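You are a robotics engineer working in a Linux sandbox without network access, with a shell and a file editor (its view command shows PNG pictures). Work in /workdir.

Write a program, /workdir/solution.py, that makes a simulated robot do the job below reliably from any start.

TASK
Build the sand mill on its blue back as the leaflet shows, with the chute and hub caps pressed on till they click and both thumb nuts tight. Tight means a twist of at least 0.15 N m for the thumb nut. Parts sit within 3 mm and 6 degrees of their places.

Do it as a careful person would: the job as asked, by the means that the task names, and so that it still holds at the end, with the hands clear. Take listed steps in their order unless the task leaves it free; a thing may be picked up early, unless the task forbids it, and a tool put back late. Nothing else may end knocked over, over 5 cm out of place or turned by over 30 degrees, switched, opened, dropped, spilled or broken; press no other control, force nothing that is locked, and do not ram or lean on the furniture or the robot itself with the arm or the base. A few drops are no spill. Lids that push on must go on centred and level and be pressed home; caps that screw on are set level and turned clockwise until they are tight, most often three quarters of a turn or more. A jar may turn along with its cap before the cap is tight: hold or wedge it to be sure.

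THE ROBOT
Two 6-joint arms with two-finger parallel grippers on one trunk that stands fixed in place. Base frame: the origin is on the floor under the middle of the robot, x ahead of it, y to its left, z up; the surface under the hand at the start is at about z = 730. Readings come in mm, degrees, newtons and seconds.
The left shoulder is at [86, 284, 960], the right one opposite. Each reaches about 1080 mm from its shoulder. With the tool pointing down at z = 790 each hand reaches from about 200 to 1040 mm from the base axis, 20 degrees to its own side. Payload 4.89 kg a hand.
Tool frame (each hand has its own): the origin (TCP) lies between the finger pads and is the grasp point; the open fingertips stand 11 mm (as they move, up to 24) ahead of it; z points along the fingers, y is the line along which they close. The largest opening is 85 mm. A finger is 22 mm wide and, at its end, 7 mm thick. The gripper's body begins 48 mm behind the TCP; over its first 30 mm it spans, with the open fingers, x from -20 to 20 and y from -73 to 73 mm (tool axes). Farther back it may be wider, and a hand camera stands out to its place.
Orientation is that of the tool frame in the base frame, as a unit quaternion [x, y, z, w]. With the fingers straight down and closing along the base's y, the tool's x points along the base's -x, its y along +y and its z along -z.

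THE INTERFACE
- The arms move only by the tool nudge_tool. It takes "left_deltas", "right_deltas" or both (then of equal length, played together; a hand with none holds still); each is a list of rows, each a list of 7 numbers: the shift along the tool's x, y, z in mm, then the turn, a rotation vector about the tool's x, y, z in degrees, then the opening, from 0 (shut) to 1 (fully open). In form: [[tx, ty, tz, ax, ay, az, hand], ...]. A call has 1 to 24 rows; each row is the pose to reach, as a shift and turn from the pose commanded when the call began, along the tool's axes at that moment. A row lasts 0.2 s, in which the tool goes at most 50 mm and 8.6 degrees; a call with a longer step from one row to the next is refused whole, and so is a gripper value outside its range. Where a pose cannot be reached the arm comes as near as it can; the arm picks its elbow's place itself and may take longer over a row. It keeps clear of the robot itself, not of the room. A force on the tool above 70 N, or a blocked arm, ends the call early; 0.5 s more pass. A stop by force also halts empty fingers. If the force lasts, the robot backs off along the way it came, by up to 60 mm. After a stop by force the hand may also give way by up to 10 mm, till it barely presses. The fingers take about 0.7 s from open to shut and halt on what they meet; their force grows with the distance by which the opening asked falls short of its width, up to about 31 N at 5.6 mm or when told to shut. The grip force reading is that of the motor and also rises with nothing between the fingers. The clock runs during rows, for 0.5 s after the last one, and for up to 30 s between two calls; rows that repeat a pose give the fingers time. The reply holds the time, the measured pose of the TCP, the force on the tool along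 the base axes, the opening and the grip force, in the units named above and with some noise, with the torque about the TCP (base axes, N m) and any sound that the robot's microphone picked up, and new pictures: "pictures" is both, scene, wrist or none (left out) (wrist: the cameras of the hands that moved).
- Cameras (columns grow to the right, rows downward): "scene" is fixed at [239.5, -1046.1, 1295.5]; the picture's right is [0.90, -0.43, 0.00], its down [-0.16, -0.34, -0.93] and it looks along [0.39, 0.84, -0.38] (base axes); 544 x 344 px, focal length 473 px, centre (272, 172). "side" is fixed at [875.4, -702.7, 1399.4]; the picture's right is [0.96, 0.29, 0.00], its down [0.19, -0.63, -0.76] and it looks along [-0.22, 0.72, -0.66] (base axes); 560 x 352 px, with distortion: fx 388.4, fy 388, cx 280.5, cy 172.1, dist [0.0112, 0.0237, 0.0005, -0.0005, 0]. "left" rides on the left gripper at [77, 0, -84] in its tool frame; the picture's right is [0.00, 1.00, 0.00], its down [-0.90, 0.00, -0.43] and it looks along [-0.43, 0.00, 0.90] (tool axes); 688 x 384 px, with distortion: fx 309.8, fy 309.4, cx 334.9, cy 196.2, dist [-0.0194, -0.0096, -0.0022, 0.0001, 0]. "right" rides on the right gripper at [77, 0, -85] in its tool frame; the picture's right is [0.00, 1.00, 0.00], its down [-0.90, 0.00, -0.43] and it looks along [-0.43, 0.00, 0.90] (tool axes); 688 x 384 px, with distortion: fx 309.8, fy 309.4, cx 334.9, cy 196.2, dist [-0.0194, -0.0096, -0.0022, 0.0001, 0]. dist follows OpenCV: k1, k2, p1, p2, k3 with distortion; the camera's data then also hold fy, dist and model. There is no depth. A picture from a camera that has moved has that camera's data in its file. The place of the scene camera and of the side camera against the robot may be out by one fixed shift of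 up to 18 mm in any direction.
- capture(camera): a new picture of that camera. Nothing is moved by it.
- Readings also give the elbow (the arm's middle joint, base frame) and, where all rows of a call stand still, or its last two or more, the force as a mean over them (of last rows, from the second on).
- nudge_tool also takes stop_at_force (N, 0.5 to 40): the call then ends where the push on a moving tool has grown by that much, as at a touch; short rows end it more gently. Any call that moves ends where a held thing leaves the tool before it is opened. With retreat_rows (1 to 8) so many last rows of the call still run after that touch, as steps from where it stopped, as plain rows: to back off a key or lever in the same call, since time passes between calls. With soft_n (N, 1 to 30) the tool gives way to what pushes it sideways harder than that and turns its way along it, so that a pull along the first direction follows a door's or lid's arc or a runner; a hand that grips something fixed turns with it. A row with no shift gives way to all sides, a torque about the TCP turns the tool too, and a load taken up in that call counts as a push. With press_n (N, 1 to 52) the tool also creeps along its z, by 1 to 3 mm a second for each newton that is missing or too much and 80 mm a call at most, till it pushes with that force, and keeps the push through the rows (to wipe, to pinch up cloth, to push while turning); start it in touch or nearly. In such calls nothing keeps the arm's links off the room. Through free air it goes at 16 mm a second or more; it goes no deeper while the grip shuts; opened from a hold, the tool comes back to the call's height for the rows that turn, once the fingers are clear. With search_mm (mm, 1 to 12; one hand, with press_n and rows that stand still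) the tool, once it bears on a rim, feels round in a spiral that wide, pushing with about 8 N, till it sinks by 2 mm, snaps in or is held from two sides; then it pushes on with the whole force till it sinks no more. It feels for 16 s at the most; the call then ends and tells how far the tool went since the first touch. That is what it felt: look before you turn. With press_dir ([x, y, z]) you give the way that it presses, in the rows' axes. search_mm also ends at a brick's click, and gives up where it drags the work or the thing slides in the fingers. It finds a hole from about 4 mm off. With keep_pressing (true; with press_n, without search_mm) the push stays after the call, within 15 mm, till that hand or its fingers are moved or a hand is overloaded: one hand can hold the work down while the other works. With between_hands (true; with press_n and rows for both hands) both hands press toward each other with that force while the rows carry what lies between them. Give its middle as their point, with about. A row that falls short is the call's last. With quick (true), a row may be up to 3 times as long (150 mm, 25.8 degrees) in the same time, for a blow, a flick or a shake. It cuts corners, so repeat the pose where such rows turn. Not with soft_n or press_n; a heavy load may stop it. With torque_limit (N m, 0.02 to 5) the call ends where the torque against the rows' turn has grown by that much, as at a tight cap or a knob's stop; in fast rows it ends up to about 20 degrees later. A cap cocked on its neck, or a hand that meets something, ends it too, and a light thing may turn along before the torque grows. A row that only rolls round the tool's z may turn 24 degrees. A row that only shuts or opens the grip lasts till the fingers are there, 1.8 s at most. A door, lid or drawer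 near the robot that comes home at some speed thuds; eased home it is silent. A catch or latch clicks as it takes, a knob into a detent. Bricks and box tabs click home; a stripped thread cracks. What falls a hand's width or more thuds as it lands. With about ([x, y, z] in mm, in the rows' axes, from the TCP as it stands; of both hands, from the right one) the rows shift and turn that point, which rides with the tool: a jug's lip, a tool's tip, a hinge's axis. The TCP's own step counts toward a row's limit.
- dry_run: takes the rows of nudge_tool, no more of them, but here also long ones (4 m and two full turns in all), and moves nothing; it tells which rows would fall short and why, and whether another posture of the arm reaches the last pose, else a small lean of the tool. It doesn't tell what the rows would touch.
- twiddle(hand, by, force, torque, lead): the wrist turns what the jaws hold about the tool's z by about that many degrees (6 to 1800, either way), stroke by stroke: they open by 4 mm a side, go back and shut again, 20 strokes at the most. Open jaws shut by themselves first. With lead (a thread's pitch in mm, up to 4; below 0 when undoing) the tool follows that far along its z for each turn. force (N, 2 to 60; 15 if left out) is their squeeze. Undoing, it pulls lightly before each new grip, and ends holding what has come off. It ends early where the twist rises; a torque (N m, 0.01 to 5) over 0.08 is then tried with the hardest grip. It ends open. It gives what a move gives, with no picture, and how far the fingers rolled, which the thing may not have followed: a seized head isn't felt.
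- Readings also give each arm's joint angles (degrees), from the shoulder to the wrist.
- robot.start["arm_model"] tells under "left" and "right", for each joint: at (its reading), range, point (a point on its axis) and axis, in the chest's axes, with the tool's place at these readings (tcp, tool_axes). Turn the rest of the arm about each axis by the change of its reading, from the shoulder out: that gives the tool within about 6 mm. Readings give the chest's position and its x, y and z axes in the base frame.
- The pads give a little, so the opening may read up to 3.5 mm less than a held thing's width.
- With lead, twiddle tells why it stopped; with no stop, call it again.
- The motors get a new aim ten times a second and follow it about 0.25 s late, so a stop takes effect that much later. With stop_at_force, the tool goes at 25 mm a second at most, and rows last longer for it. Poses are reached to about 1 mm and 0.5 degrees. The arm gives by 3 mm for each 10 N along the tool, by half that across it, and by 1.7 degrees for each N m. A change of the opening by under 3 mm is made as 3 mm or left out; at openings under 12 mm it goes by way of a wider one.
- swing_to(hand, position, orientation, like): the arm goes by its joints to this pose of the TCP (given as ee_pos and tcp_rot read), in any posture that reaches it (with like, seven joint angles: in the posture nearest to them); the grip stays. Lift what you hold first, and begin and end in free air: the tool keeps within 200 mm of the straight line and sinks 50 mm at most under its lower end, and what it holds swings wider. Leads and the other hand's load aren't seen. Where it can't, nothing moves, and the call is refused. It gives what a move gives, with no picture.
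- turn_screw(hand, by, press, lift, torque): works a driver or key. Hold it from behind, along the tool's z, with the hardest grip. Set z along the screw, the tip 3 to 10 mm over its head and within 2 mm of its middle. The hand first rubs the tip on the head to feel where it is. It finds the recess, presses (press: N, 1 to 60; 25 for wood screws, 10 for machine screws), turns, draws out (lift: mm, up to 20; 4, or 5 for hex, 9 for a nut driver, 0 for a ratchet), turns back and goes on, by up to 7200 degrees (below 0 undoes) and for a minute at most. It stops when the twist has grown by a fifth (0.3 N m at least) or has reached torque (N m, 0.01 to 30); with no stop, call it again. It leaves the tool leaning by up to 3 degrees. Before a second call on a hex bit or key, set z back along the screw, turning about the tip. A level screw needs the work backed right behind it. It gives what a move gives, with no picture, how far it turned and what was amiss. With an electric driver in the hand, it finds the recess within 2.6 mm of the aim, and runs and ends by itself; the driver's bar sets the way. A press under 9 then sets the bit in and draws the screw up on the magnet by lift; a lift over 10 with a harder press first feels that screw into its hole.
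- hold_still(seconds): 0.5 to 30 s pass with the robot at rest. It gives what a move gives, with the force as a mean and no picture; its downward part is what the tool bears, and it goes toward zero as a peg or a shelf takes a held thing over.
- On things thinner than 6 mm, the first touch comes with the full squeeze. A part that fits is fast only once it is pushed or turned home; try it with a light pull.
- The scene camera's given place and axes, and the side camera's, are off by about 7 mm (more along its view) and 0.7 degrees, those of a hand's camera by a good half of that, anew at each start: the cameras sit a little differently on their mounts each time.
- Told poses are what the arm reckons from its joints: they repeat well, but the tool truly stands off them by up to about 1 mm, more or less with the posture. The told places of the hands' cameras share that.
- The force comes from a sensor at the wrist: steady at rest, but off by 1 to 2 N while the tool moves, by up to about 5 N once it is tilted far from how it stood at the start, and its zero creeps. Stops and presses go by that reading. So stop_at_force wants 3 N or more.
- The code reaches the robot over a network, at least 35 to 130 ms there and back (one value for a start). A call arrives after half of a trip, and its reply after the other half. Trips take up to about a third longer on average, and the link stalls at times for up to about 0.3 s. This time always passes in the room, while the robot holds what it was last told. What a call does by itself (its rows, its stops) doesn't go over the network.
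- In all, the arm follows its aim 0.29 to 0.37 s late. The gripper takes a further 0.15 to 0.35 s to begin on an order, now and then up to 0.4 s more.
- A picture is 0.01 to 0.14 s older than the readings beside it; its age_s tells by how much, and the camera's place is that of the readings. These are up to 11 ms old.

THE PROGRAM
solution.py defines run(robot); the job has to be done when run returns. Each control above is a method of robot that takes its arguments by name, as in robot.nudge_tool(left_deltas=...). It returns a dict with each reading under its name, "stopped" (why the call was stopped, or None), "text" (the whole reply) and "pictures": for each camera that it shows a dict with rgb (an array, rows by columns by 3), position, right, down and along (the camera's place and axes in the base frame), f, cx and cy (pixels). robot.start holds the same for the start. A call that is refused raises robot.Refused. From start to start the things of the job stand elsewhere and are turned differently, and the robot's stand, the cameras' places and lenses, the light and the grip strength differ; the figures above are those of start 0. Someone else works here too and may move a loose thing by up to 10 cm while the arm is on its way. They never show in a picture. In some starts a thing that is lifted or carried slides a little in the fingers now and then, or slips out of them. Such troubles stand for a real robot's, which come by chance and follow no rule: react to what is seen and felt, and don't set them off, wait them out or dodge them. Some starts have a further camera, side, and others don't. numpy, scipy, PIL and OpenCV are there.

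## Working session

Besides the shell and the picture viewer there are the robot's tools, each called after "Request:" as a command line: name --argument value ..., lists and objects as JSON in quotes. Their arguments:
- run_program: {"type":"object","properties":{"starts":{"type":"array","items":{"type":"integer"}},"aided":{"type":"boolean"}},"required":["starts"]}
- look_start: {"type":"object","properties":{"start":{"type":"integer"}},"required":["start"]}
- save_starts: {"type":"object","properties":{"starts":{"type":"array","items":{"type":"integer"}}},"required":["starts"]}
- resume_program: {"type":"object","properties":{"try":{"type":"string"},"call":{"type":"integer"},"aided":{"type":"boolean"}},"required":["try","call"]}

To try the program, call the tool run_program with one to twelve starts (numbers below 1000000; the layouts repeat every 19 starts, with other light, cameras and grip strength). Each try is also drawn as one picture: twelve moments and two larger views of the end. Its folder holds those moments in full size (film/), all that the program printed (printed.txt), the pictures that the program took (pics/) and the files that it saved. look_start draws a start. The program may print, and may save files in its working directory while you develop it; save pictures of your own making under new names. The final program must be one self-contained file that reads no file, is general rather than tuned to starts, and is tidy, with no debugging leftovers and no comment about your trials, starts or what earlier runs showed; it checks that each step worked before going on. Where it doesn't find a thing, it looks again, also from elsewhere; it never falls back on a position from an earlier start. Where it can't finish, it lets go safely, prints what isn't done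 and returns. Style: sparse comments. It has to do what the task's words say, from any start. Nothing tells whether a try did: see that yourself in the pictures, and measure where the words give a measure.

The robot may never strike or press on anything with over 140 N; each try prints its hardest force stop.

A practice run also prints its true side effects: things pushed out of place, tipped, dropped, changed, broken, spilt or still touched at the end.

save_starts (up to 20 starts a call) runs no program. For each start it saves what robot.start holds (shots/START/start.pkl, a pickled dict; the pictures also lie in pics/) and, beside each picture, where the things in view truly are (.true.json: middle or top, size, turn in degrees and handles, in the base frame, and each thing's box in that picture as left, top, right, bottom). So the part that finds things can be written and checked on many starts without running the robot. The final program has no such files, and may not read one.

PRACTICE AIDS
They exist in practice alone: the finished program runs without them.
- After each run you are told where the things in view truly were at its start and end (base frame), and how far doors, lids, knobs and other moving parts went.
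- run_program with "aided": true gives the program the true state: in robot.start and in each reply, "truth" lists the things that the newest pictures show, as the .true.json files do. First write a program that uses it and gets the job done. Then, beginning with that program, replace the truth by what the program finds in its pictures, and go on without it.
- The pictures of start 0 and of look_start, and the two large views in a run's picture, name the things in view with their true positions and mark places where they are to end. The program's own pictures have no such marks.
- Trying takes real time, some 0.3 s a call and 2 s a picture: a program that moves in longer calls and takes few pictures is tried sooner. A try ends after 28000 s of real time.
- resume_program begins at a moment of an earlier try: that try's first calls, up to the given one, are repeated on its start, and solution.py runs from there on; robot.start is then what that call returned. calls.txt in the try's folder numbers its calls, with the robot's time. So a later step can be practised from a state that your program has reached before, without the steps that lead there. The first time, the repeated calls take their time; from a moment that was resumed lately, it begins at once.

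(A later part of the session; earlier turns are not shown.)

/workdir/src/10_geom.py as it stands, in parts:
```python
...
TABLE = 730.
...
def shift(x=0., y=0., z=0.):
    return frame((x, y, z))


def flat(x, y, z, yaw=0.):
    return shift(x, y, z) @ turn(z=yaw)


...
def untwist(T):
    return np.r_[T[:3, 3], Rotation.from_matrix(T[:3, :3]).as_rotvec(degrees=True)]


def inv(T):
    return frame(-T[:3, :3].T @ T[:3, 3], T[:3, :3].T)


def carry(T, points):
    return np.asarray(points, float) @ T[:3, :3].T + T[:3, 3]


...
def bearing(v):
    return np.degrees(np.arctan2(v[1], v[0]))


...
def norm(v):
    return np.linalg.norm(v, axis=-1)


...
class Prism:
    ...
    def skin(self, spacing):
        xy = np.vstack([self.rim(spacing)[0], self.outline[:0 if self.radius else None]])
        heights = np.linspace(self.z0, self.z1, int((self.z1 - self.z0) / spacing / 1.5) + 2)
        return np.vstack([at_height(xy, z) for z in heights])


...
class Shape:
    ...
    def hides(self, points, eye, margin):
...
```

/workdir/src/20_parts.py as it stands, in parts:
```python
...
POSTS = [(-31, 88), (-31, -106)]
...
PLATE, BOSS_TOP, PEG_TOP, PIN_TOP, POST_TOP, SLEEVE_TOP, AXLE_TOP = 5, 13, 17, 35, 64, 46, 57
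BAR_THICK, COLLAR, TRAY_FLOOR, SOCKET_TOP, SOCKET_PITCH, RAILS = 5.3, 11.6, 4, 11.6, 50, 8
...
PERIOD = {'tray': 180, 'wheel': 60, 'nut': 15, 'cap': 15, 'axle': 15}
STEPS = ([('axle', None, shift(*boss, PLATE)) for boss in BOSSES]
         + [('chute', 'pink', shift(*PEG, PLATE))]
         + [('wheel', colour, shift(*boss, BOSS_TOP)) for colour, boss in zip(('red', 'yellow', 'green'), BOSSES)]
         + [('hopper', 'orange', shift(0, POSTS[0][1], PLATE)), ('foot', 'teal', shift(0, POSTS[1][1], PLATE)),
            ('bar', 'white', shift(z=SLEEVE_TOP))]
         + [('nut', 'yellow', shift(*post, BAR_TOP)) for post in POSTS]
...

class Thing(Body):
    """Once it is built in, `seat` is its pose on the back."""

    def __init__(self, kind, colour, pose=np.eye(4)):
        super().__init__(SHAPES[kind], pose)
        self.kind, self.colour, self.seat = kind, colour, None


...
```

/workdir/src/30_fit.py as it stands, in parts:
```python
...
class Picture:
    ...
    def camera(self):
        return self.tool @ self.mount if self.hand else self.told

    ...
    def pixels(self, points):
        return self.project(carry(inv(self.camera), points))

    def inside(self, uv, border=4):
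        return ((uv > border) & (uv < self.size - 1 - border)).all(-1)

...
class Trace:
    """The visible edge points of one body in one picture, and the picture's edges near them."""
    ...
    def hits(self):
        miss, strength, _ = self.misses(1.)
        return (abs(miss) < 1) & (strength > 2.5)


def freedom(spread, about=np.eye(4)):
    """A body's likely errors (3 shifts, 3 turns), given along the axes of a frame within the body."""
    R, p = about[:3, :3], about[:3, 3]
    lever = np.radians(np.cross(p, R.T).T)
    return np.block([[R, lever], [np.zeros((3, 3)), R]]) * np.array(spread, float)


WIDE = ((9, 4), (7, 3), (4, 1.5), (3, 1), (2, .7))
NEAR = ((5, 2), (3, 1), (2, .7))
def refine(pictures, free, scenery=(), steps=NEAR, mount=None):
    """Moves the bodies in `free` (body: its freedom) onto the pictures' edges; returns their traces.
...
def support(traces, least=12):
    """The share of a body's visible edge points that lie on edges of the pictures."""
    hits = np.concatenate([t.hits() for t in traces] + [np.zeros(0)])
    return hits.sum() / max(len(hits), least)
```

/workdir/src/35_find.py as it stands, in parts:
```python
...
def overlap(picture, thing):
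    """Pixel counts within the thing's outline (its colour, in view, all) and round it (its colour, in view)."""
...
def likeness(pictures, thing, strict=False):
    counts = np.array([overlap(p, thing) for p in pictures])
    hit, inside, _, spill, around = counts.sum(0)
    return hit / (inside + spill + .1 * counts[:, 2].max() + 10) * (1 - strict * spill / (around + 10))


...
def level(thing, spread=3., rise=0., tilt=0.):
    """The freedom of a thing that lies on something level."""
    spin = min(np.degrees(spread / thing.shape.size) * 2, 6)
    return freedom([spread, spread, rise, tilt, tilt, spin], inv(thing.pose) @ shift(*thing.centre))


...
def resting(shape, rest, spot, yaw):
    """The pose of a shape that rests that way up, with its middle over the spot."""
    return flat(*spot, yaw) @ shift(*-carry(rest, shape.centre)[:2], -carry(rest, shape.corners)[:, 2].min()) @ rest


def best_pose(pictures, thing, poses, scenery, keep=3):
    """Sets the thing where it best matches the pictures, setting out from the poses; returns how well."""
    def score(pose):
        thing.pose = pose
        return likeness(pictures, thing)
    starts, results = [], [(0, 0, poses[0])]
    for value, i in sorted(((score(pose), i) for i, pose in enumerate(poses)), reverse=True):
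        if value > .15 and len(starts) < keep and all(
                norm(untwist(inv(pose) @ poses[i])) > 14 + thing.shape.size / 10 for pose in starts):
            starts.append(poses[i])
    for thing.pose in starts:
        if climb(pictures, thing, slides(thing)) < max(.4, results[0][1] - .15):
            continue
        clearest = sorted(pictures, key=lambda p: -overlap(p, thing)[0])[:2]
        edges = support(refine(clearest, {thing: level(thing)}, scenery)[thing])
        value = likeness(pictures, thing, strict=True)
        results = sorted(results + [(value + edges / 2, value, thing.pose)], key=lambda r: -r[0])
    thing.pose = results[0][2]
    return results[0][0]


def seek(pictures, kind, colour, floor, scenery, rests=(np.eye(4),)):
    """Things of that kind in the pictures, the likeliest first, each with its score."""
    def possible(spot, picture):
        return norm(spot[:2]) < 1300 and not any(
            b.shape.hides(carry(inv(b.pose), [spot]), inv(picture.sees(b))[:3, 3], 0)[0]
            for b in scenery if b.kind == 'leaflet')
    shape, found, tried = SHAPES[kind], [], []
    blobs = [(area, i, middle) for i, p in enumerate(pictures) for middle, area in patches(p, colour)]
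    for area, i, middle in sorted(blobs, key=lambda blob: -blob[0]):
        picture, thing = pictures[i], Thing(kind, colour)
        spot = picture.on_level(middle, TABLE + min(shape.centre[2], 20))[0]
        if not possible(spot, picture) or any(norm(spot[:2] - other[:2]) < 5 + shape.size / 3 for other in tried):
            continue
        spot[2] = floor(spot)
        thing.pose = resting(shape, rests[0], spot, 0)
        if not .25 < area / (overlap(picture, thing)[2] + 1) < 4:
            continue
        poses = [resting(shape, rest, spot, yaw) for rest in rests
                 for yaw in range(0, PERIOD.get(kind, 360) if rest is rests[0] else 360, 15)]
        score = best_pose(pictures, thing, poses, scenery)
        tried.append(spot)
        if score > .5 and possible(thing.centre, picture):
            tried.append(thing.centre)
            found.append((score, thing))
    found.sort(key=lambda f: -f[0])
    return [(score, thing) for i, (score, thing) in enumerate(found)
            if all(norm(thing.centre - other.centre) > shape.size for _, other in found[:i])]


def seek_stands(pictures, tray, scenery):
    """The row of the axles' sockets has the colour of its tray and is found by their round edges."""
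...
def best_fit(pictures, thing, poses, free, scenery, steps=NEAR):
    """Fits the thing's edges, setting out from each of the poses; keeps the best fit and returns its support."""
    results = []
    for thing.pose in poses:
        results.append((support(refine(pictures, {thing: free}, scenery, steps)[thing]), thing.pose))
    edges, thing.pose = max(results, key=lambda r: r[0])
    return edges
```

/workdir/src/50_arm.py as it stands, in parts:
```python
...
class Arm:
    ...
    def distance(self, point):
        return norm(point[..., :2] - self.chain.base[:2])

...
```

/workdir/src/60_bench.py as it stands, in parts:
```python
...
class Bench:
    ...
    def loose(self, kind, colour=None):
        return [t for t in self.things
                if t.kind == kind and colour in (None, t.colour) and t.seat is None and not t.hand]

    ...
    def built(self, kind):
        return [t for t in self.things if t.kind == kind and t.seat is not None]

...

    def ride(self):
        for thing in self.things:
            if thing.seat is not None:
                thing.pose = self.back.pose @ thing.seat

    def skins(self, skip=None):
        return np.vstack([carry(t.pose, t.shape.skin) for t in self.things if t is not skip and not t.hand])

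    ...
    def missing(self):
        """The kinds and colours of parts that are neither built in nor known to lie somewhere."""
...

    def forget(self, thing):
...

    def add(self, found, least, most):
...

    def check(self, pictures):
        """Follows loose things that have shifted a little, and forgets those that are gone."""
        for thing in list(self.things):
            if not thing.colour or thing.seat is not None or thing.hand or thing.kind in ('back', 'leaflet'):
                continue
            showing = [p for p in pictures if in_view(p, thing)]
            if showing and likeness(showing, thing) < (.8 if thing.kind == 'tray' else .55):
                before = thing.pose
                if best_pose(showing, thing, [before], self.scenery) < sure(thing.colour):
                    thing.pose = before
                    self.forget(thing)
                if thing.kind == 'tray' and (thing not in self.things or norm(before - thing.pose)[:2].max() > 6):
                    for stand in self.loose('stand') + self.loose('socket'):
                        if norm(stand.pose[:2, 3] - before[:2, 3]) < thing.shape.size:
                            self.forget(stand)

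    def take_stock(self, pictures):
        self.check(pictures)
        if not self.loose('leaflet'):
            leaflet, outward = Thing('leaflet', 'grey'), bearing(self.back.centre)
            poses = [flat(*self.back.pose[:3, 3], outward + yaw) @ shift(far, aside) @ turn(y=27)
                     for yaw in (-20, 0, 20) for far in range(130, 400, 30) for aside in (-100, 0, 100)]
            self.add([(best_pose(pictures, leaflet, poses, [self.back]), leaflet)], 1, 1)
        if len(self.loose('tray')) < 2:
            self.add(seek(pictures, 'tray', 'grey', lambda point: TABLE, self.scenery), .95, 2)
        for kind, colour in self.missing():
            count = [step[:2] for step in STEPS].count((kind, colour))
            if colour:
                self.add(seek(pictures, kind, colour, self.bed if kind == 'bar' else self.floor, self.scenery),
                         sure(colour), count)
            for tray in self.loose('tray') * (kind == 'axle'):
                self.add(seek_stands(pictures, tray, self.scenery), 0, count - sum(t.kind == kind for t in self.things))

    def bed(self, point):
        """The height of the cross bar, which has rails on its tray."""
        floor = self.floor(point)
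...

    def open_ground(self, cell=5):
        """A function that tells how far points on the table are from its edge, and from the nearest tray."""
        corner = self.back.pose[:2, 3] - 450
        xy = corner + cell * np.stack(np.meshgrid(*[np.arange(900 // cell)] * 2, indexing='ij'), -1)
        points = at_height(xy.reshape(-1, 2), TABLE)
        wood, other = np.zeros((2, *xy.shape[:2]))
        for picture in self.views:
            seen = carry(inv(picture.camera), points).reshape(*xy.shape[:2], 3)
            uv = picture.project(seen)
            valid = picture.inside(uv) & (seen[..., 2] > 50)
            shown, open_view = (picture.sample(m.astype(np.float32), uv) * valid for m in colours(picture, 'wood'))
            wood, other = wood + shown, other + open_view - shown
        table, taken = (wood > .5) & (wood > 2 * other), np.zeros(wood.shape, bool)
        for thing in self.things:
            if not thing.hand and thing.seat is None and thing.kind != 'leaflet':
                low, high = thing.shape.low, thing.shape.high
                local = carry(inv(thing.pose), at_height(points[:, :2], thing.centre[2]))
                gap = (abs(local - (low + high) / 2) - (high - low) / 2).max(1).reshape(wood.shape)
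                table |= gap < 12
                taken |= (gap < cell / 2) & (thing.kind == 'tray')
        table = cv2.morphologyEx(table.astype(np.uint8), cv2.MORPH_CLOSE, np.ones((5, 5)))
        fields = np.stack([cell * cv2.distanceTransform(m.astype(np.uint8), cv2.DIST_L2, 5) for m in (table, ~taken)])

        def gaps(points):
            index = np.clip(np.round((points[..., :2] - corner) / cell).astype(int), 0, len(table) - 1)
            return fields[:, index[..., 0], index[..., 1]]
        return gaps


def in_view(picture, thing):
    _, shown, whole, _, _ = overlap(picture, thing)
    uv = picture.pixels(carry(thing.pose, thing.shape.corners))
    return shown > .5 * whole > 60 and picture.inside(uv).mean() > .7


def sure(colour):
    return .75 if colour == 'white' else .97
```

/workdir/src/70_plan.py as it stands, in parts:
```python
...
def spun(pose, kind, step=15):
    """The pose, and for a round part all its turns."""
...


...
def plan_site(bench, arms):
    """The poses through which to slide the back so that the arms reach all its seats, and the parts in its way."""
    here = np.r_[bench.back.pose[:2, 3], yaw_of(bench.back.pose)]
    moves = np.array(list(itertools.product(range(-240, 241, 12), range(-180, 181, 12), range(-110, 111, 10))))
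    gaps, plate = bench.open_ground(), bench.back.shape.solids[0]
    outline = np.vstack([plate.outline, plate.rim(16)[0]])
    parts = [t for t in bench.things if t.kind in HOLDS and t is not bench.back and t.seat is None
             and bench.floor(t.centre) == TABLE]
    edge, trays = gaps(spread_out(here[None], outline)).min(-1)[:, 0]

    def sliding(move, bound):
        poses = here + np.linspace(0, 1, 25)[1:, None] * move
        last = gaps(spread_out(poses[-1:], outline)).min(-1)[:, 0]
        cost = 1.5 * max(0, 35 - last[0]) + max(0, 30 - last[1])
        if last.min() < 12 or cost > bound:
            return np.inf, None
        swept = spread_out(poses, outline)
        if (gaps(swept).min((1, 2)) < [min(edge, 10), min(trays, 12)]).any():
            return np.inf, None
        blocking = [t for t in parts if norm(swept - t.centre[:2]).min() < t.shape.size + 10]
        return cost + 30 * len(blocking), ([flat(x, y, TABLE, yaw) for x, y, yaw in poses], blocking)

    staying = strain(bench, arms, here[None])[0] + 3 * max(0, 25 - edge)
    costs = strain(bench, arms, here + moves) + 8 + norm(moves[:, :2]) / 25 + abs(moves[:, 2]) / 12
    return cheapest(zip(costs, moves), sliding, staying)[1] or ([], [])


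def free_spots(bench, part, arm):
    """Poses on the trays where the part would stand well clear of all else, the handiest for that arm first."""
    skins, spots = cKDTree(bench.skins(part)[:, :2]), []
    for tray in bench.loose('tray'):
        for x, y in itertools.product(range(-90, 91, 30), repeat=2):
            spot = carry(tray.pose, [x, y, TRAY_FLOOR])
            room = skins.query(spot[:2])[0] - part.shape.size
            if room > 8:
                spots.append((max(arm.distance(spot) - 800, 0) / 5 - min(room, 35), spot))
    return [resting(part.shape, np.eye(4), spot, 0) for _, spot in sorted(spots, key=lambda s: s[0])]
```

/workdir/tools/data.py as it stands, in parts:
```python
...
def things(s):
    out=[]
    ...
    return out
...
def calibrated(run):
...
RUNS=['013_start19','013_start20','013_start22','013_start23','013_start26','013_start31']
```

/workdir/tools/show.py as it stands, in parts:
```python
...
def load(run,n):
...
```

View /workdir/v/s.png

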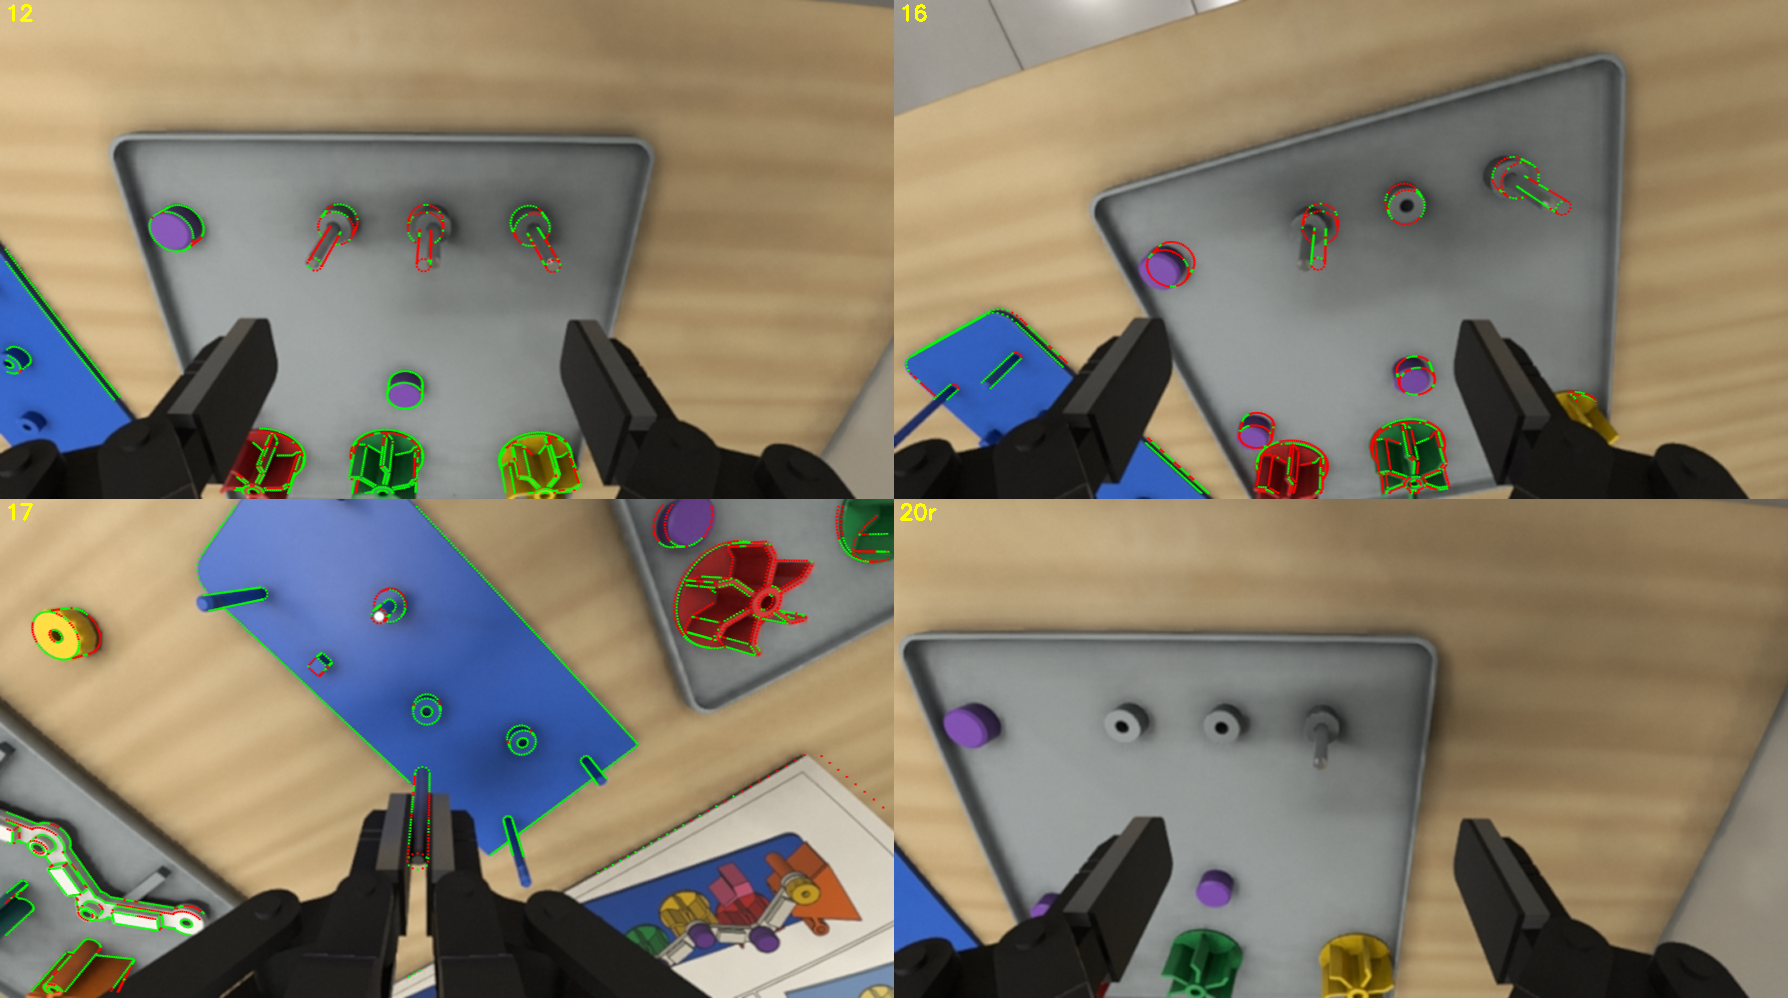

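```bash
cd /workdir && python3 - <<'E'
def sub(f,a,b,n=1):
    s=open(f).read(); assert s.count(a)>=1,(f,a); open(f,'w').write(s.replace(a,b) if n==0 else s.replace(a,b,n))
def between(f,a,b,new):
    s=open(f).read(); i=s.index(a); j=s.index(b,i) if b else len(s); open(f,'w').write(s[:i]+new+s[j:])

# parts
sub('src/20_parts.py','''

class Thing(Body):
    """Once it is built in, `seat` is its pose on the back."""
''','''# How far a part may sit off its seat: three shifts, three turns.
PLAY = {'axle': (.2, .2, .3, .5, .5, 0), 'chute': (.3, .3, .5, .5, .5, 1), 'hopper': (.4, .4, .3, .3, .3, .5),
        'foot': (.4, .4, .3, .3, .3, .5), 'bar': (.6, .6, 1, .3, 2, .4), 'nut': (.3, .3, 2, 0, 0, 0),
        'cap': (.7, .7, 1, 0, 0, 0)}


class Thing(Body):
    """`home` is where it was taken from; once it is built in, `seat` is its pose on the back."""
''')
sub('src/20_parts.py','self.kind, self.colour, self.seat = kind, colour, None','self.kind, self.colour, self.home, self.seat = kind, colour, None, None')

# find
sub('src/35_find.py','def seek(pictures, kind, colour, floor, scenery, rests=(np.eye(4),)):','def seek(pictures, kind, colour, floors, scenery, rests=(np.eye(4),)):')
sub('src/35_find.py','''        spot[2] = floor(spot)
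        thing.pose = resting(shape, rests[0], spot, 0)
''','''        thing.pose = resting(shape, rests[0], [*spot[:2], floors(spot)[0]], 0)
''')
sub('src/35_find.py','''        poses = [resting(shape, rest, spot, yaw) for rest in rests
''','''        poses = [resting(shape, rest, [*spot[:2], z], yaw) for rest in rests for z in floors(spot)
''')
sub('src/35_find.py','norm(untwist(inv(pose) @ poses[i])) > 14 + thing.shape.size / 10 for pose in starts):','''norm(untwist(inv(pose) @ poses[i])) > 14 + thing.shape.size / 10 or pose[2, 3] != poses[i][2, 3]
                for pose in starts):''')

# bench
f='src/60_bench.py'
between(f,'    def ride(self):','    def skins(','''    def floors(self, kind, point):
        """The heights at which a part may lie there; the cross bar has rails on its tray."""
        floor = self.floor(point)
        return [floor + RAILS] * (kind == 'bar' and floor == TABLE + TRAY_FLOOR) + [floor]

    def seat(self, part, seat):
        part.base, part.local, part.seat = self.back, seat, seat

    def fit_mill(self, pictures, free, steps=NEAR):
        """Fits the back together with the parts on it; returns the traces."""
        for part in self.things:
            if part.base:
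                part.local = part.seat
                if part.kind in PLAY and part not in free:
                    free = {**free, part: freedom(PLAY[part.kind], shift(POSTS[0][0] * (part.kind == 'bar')))}
        traces = refine(pictures, free, self.scenery, steps)
        traces['mill'] = [t for body in free for t in traces[body] if not body.hand]
        return traces

''')
between(f,'    def check(self, pictures):','    def take_stock(','''    def in_view(self, picture, thing):
        eye, points = picture.camera[:3, 3], carry(thing.pose, thing.shape.skin[::5])
        clear = picture.inside(picture.pixels(points))
        if clear.mean() < .7 or norm(thing.centre - eye) > 400 + thing.shape.size:
            return False
        for other in self.scenery:
            if other is not thing and not other.hand and thing.kind != 'tray':
                clear &= ~other.shape.hides(carry(inv(other.pose), points), carry(inv(other.pose), eye), 0)
        _, shown, whole, _, _ = overlap(picture, thing)
        return clear.mean() > .7 and shown > .5 * whole > 60

    def check(self, pictures):
        """Follows loose things that have shifted a little, and forgets those that are gone."""
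        for thing in list(self.things):
            if not thing.colour or thing.base or thing.hand or thing.kind in ('back', 'leaflet'):
                continue
            showing, before = [p for p in pictures if self.in_view(p, thing)], thing.pose
            if not showing or likeness(showing, thing) > (.8 if thing.kind == 'tray' else .55):
                continue
            if best_pose(showing, thing, [before], self.scenery) < sure(thing.colour):
                thing.pose = before
                if likeness(showing, thing) < (.6 if thing.kind == 'tray' else .2):
                    self.forget(thing)
            if thing.kind == 'tray' and (thing not in self.things or norm(before - thing.pose)[:2].max() > 6):
                for stand in self.loose('stand') + self.loose('socket'):
                    if norm(stand.pose[:2, 3] - before[:2, 3]) < thing.shape.size:
                        self.forget(stand)

    def shows(self, picture, part):
        """Fits a loose part to a close picture; returns whether it is there."""
        if part.kind == 'stand':
            poses = [shift(x, y) @ part.pose for x, y in itertools.product((0, -3, 3), repeat=2)]
            best_fit([picture], part, poses, level(part, 1.5), self.scenery)
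            trace = Trace(picture, part, self.scenery + picture.own, 2)
            upper = trace.points[:, 2] > SOCKET_TOP + 1
            socket, axle = (trace.hits()[among].sum() / max(among.sum(), 12) for among in (~upper, upper))
            if socket > .6 and axle < .3:
                self.things.append(Thing('socket', None, part.pose))
            return socket + axle > 1.1 and axle >= .3
        free = level(part, 3, *((1, 2) if part.kind == 'bar' else (0, 0)))
        edges = best_fit([picture], part, [part.pose], free, self.scenery, WIDE[1:])
        return edges > .45 and likeness([picture], part) + edges / 2 > sure(part.colour) - .1

''')
between(f,'        if len(self.loose(\'tray\')) < 2:','    def open_ground','''        if len(self.loose('tray')) < 2:
            self.add(seek(pictures, 'tray', 'grey', lambda point: [TABLE], self.scenery), 1.05, 2)
        for kind, colour in self.missing():
            count = [step[:2] for step in STEPS].count((kind, colour))
            if colour:
                found = seek(pictures, kind, colour, functools.partial(self.floors, kind), self.scenery)
                self.add(found, sure(colour), count)
            for tray in self.loose('tray') * (kind == 'axle'):
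                stands = count - sum(t.kind == kind for t in self.things)
                self.add(seek_stands(pictures, tray, self.scenery), .125, stands)

''')
between(f,'def in_view(picture, thing):','def sure(','')
sub(f,"t.seat is None and not t.hand]","not t.base and not t.hand]")
sub(f,"t.kind == kind and t.seat is not None]","t.kind == kind and t.base]")
sub(f,"if not thing.hand and thing.seat is None and","if not thing.hand and not thing.base and")

# plan
f='src/70_plan.py'
sub(f,"t is not bench.back and t.seat is None","t is not bench.back and not t.base")
between(f,'def free_spots(',None,'''def free_spots(bench, part, arm, avoid):
    """Poses where the part would stand well clear of all else and of those points, handy for that arm."""
    skins, gaps, spots = cKDTree(np.vstack([bench.skins(part), avoid])[:, :2]), bench.open_ground(), []
    yaws = range(0, 360, 360 if part.kind in PERIOD else 30)
    for x, y in itertools.product(range(-420, 421, 30), repeat=2):
        spot = bench.back.pose[:3, 3] + [x, y, 0]
        spot[2] = bench.floor(spot)
        if not 350 < arm.distance(spot) < 860 or norm(spot - part.centre) < 40 or skins.query(spot[:2])[0] < 10:
            continue
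        for yaw in yaws:
            pose = resting(part.shape, np.eye(4), spot, yaw)
            corners = carry(pose, part.shape.skin[::7])
            room = skins.query(corners[:, :2])[0].min()
            if spot[2] == TABLE:
                room = min(room, gaps(corners)[0].min() - 15) - 5
            if room > 8 and bench.floor(corners[0]) == spot[2] != TABLE + PLATE:
                spots.append((norm(spot - part.centre) / 40 - min(room, 30), pose))
    spots = [pose for _, pose in sorted(spots, key=lambda s: s[0])]
    return [turned for pose in spots[:4 * len(yaws)] for turned in spun(pose, part.kind, 30)]
''')
E
cat > /tmp/tr.py <<'E'
exec(open('/workdir/tools/data.py').read()); exec(open('/workdir/tools/show.py').read())
for run in ['015_start38','015_start40','015_start41','015_start45']+RUNS[:3]:
    s=int(run.split('start')[1])
    if run in RUNS:
        ps,_,back=calibrated(run); ps=[p for p in ps if p.camera[2,3]>950]
    else:
        L=[load(run,n) for n in range(3,16)]; L=[(p,T) for p,T in L if len(T)<2]; back=L[-1][1][0]
        ps=[p for p,T in L if p.camera[2,3]>1000]
    b=Bench(back); b.take_stock(ps)
    print(run,[f'{sc:.2f}' for sc,t in seek(ps,'tray','grey',lambda p:[TABLE],b.scenery)],[(f'{sc:.2f}',round(t.pose[2,3])) for sc,t in seek(ps,'bar','white',functools.partial(b.floors,'bar'),b.scenery)],b.missing())
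E
python3 /tmp/tr.py
```

```text
015_start38 ['1.23', '1.11', '0.98'] [('1.11', 742)] []
015_start40 ['1.14', '1.13', '0.87', '0.74'] [('1.02', 742)] [('hopper', 'orange')]
015_start41 ['1.17', '1.16', '0.90', '0.79'] [('0.94', 742)] []
015_start45 ['1.23', '1.16', '1.15', '0.98'] [('1.04', 742)] [('axle', None), ('nut', 'yellow'), ('cap', 'purple')]
013_start19 ['1.12', '1.12', '0.77', '0.73', '0.71'] [('0.84', 742)] []
013_start20 ['1.21', '1.03', '0.80', '0.71', '0.59'] [('0.90', 742), ('0.51', 730)] [('axle', None)]
013_start22 ['1.22', '1.11', '0.92', '0.71'] [('0.98', 742)] []
```

```bash
cd /workdir && cat > /tmp/tr.py <<'E'
exec(open('/workdir/tools/data.py').read()); exec(open('/workdir/tools/show.py').read())
for run in ['015_start38','015_start40','015_start41','015_start45']+RUNS:
    s=int(run.split('start')[1])
    if run in RUNS:
        ps,_,back=calibrated(run); ps=[p for p in ps if p.camera[2,3]>950]
    else:
        L=[load(run,n) for n in range(3,16)]; L=[(p,T) for p,T in L if len(T)<2]; back=L[-1][1][0]
        ps=[p for p,T in L if p.camera[2,3]>1000]
    b=Bench(back); b.take_stock(ps); out=[]
    for sc,t in seek(ps,'tray','grey',lambda p:[TABLE],b.scenery):
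        if sc<.85: continue
        tr=[Trace(p,t,b.scenery+p.own,2) for p in ps]; tr=[x for x in tr if len(x.uv)]
        out.append(f'{sc:.2f} {carry(inv(flat(*back.pose[:3,3],bearing(back.centre))),t.centre)[:2].round()} l{likeness(ps,t,True):.2f} s{support(tr):.2f}/{sum(len(x.uv) for x in tr)} v{sum(b.in_view(p,t) for p in ps)}')
    print(run,*out,sep=' | ')
E
python3 /tmp/tr.py
```

```text
015_start38 | 1.23 [ -51. -364.] l0.85 s0.66/832 v1 | 1.11 [ 41. 228.] l0.81 s0.57/986 v2 | 0.98 [-320.   13.] l0.70 s0.57/543 v0
015_start40 | 1.14 [  56. -289.] l0.86 s0.58/1200 v2 | 1.13 [ 36. 303.] l0.81 s0.62/777 v1 | 0.87 [-302.  -30.] l0.52 s0.70/781 v0
015_start41 | 1.17 [-52. 244.] l0.86 s0.60/774 v2 | 1.16 [ -11. -345.] l0.83 s0.70/1101 v2 | 0.90 [-357. -322.] l0.67 s0.45/410 v0
015_start45 | 1.23 [ -92. -303.] l0.85 s0.65/832 v0 | 1.16 [150. 742.] l0.89 s0.54/59 v0 | 1.15 [  3. 285.] l0.86 s0.57/793 v1 | 0.98 [-366.   22.] l0.76 s0.43/290 v0
013_start19 | 1.12 [ 34. 231.] l0.86 s0.52/2452 v3 | 1.12 [ -45. -364.] l0.85 s0.46/2473 v3
013_start20 | 1.21 [  -9. -349.] l0.87 s0.67/2111 v3 | 1.03 [ 71. 238.] l0.71 s0.53/2634 v3
013_start22 | 1.22 [ -13. -348.] l0.84 s0.61/1333 v2 | 1.11 [-49. 246.] l0.86 s0.45/1965 v3 | 0.92 [ 228. -743.] l0.70 s0.44/199 v0
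013_start23 | 1.15 [ -37. -276.] l0.85 s0.47/2427 v3 | 1.13 [ 17. 318.] l0.85 s0.45/2206 v3
013_start26 | 1.18 [ -88. -301.] l0.84 s0.56/2138 v3 | 1.16 [  5. 282.] l0.87 s0.52/2246 v3
013_start31 | 1.24 [-28. 298.] l0.88 s0.71/1873 v2 | 1.19 [ -82. -279.] l0.86 s0.61/1920 v3
```

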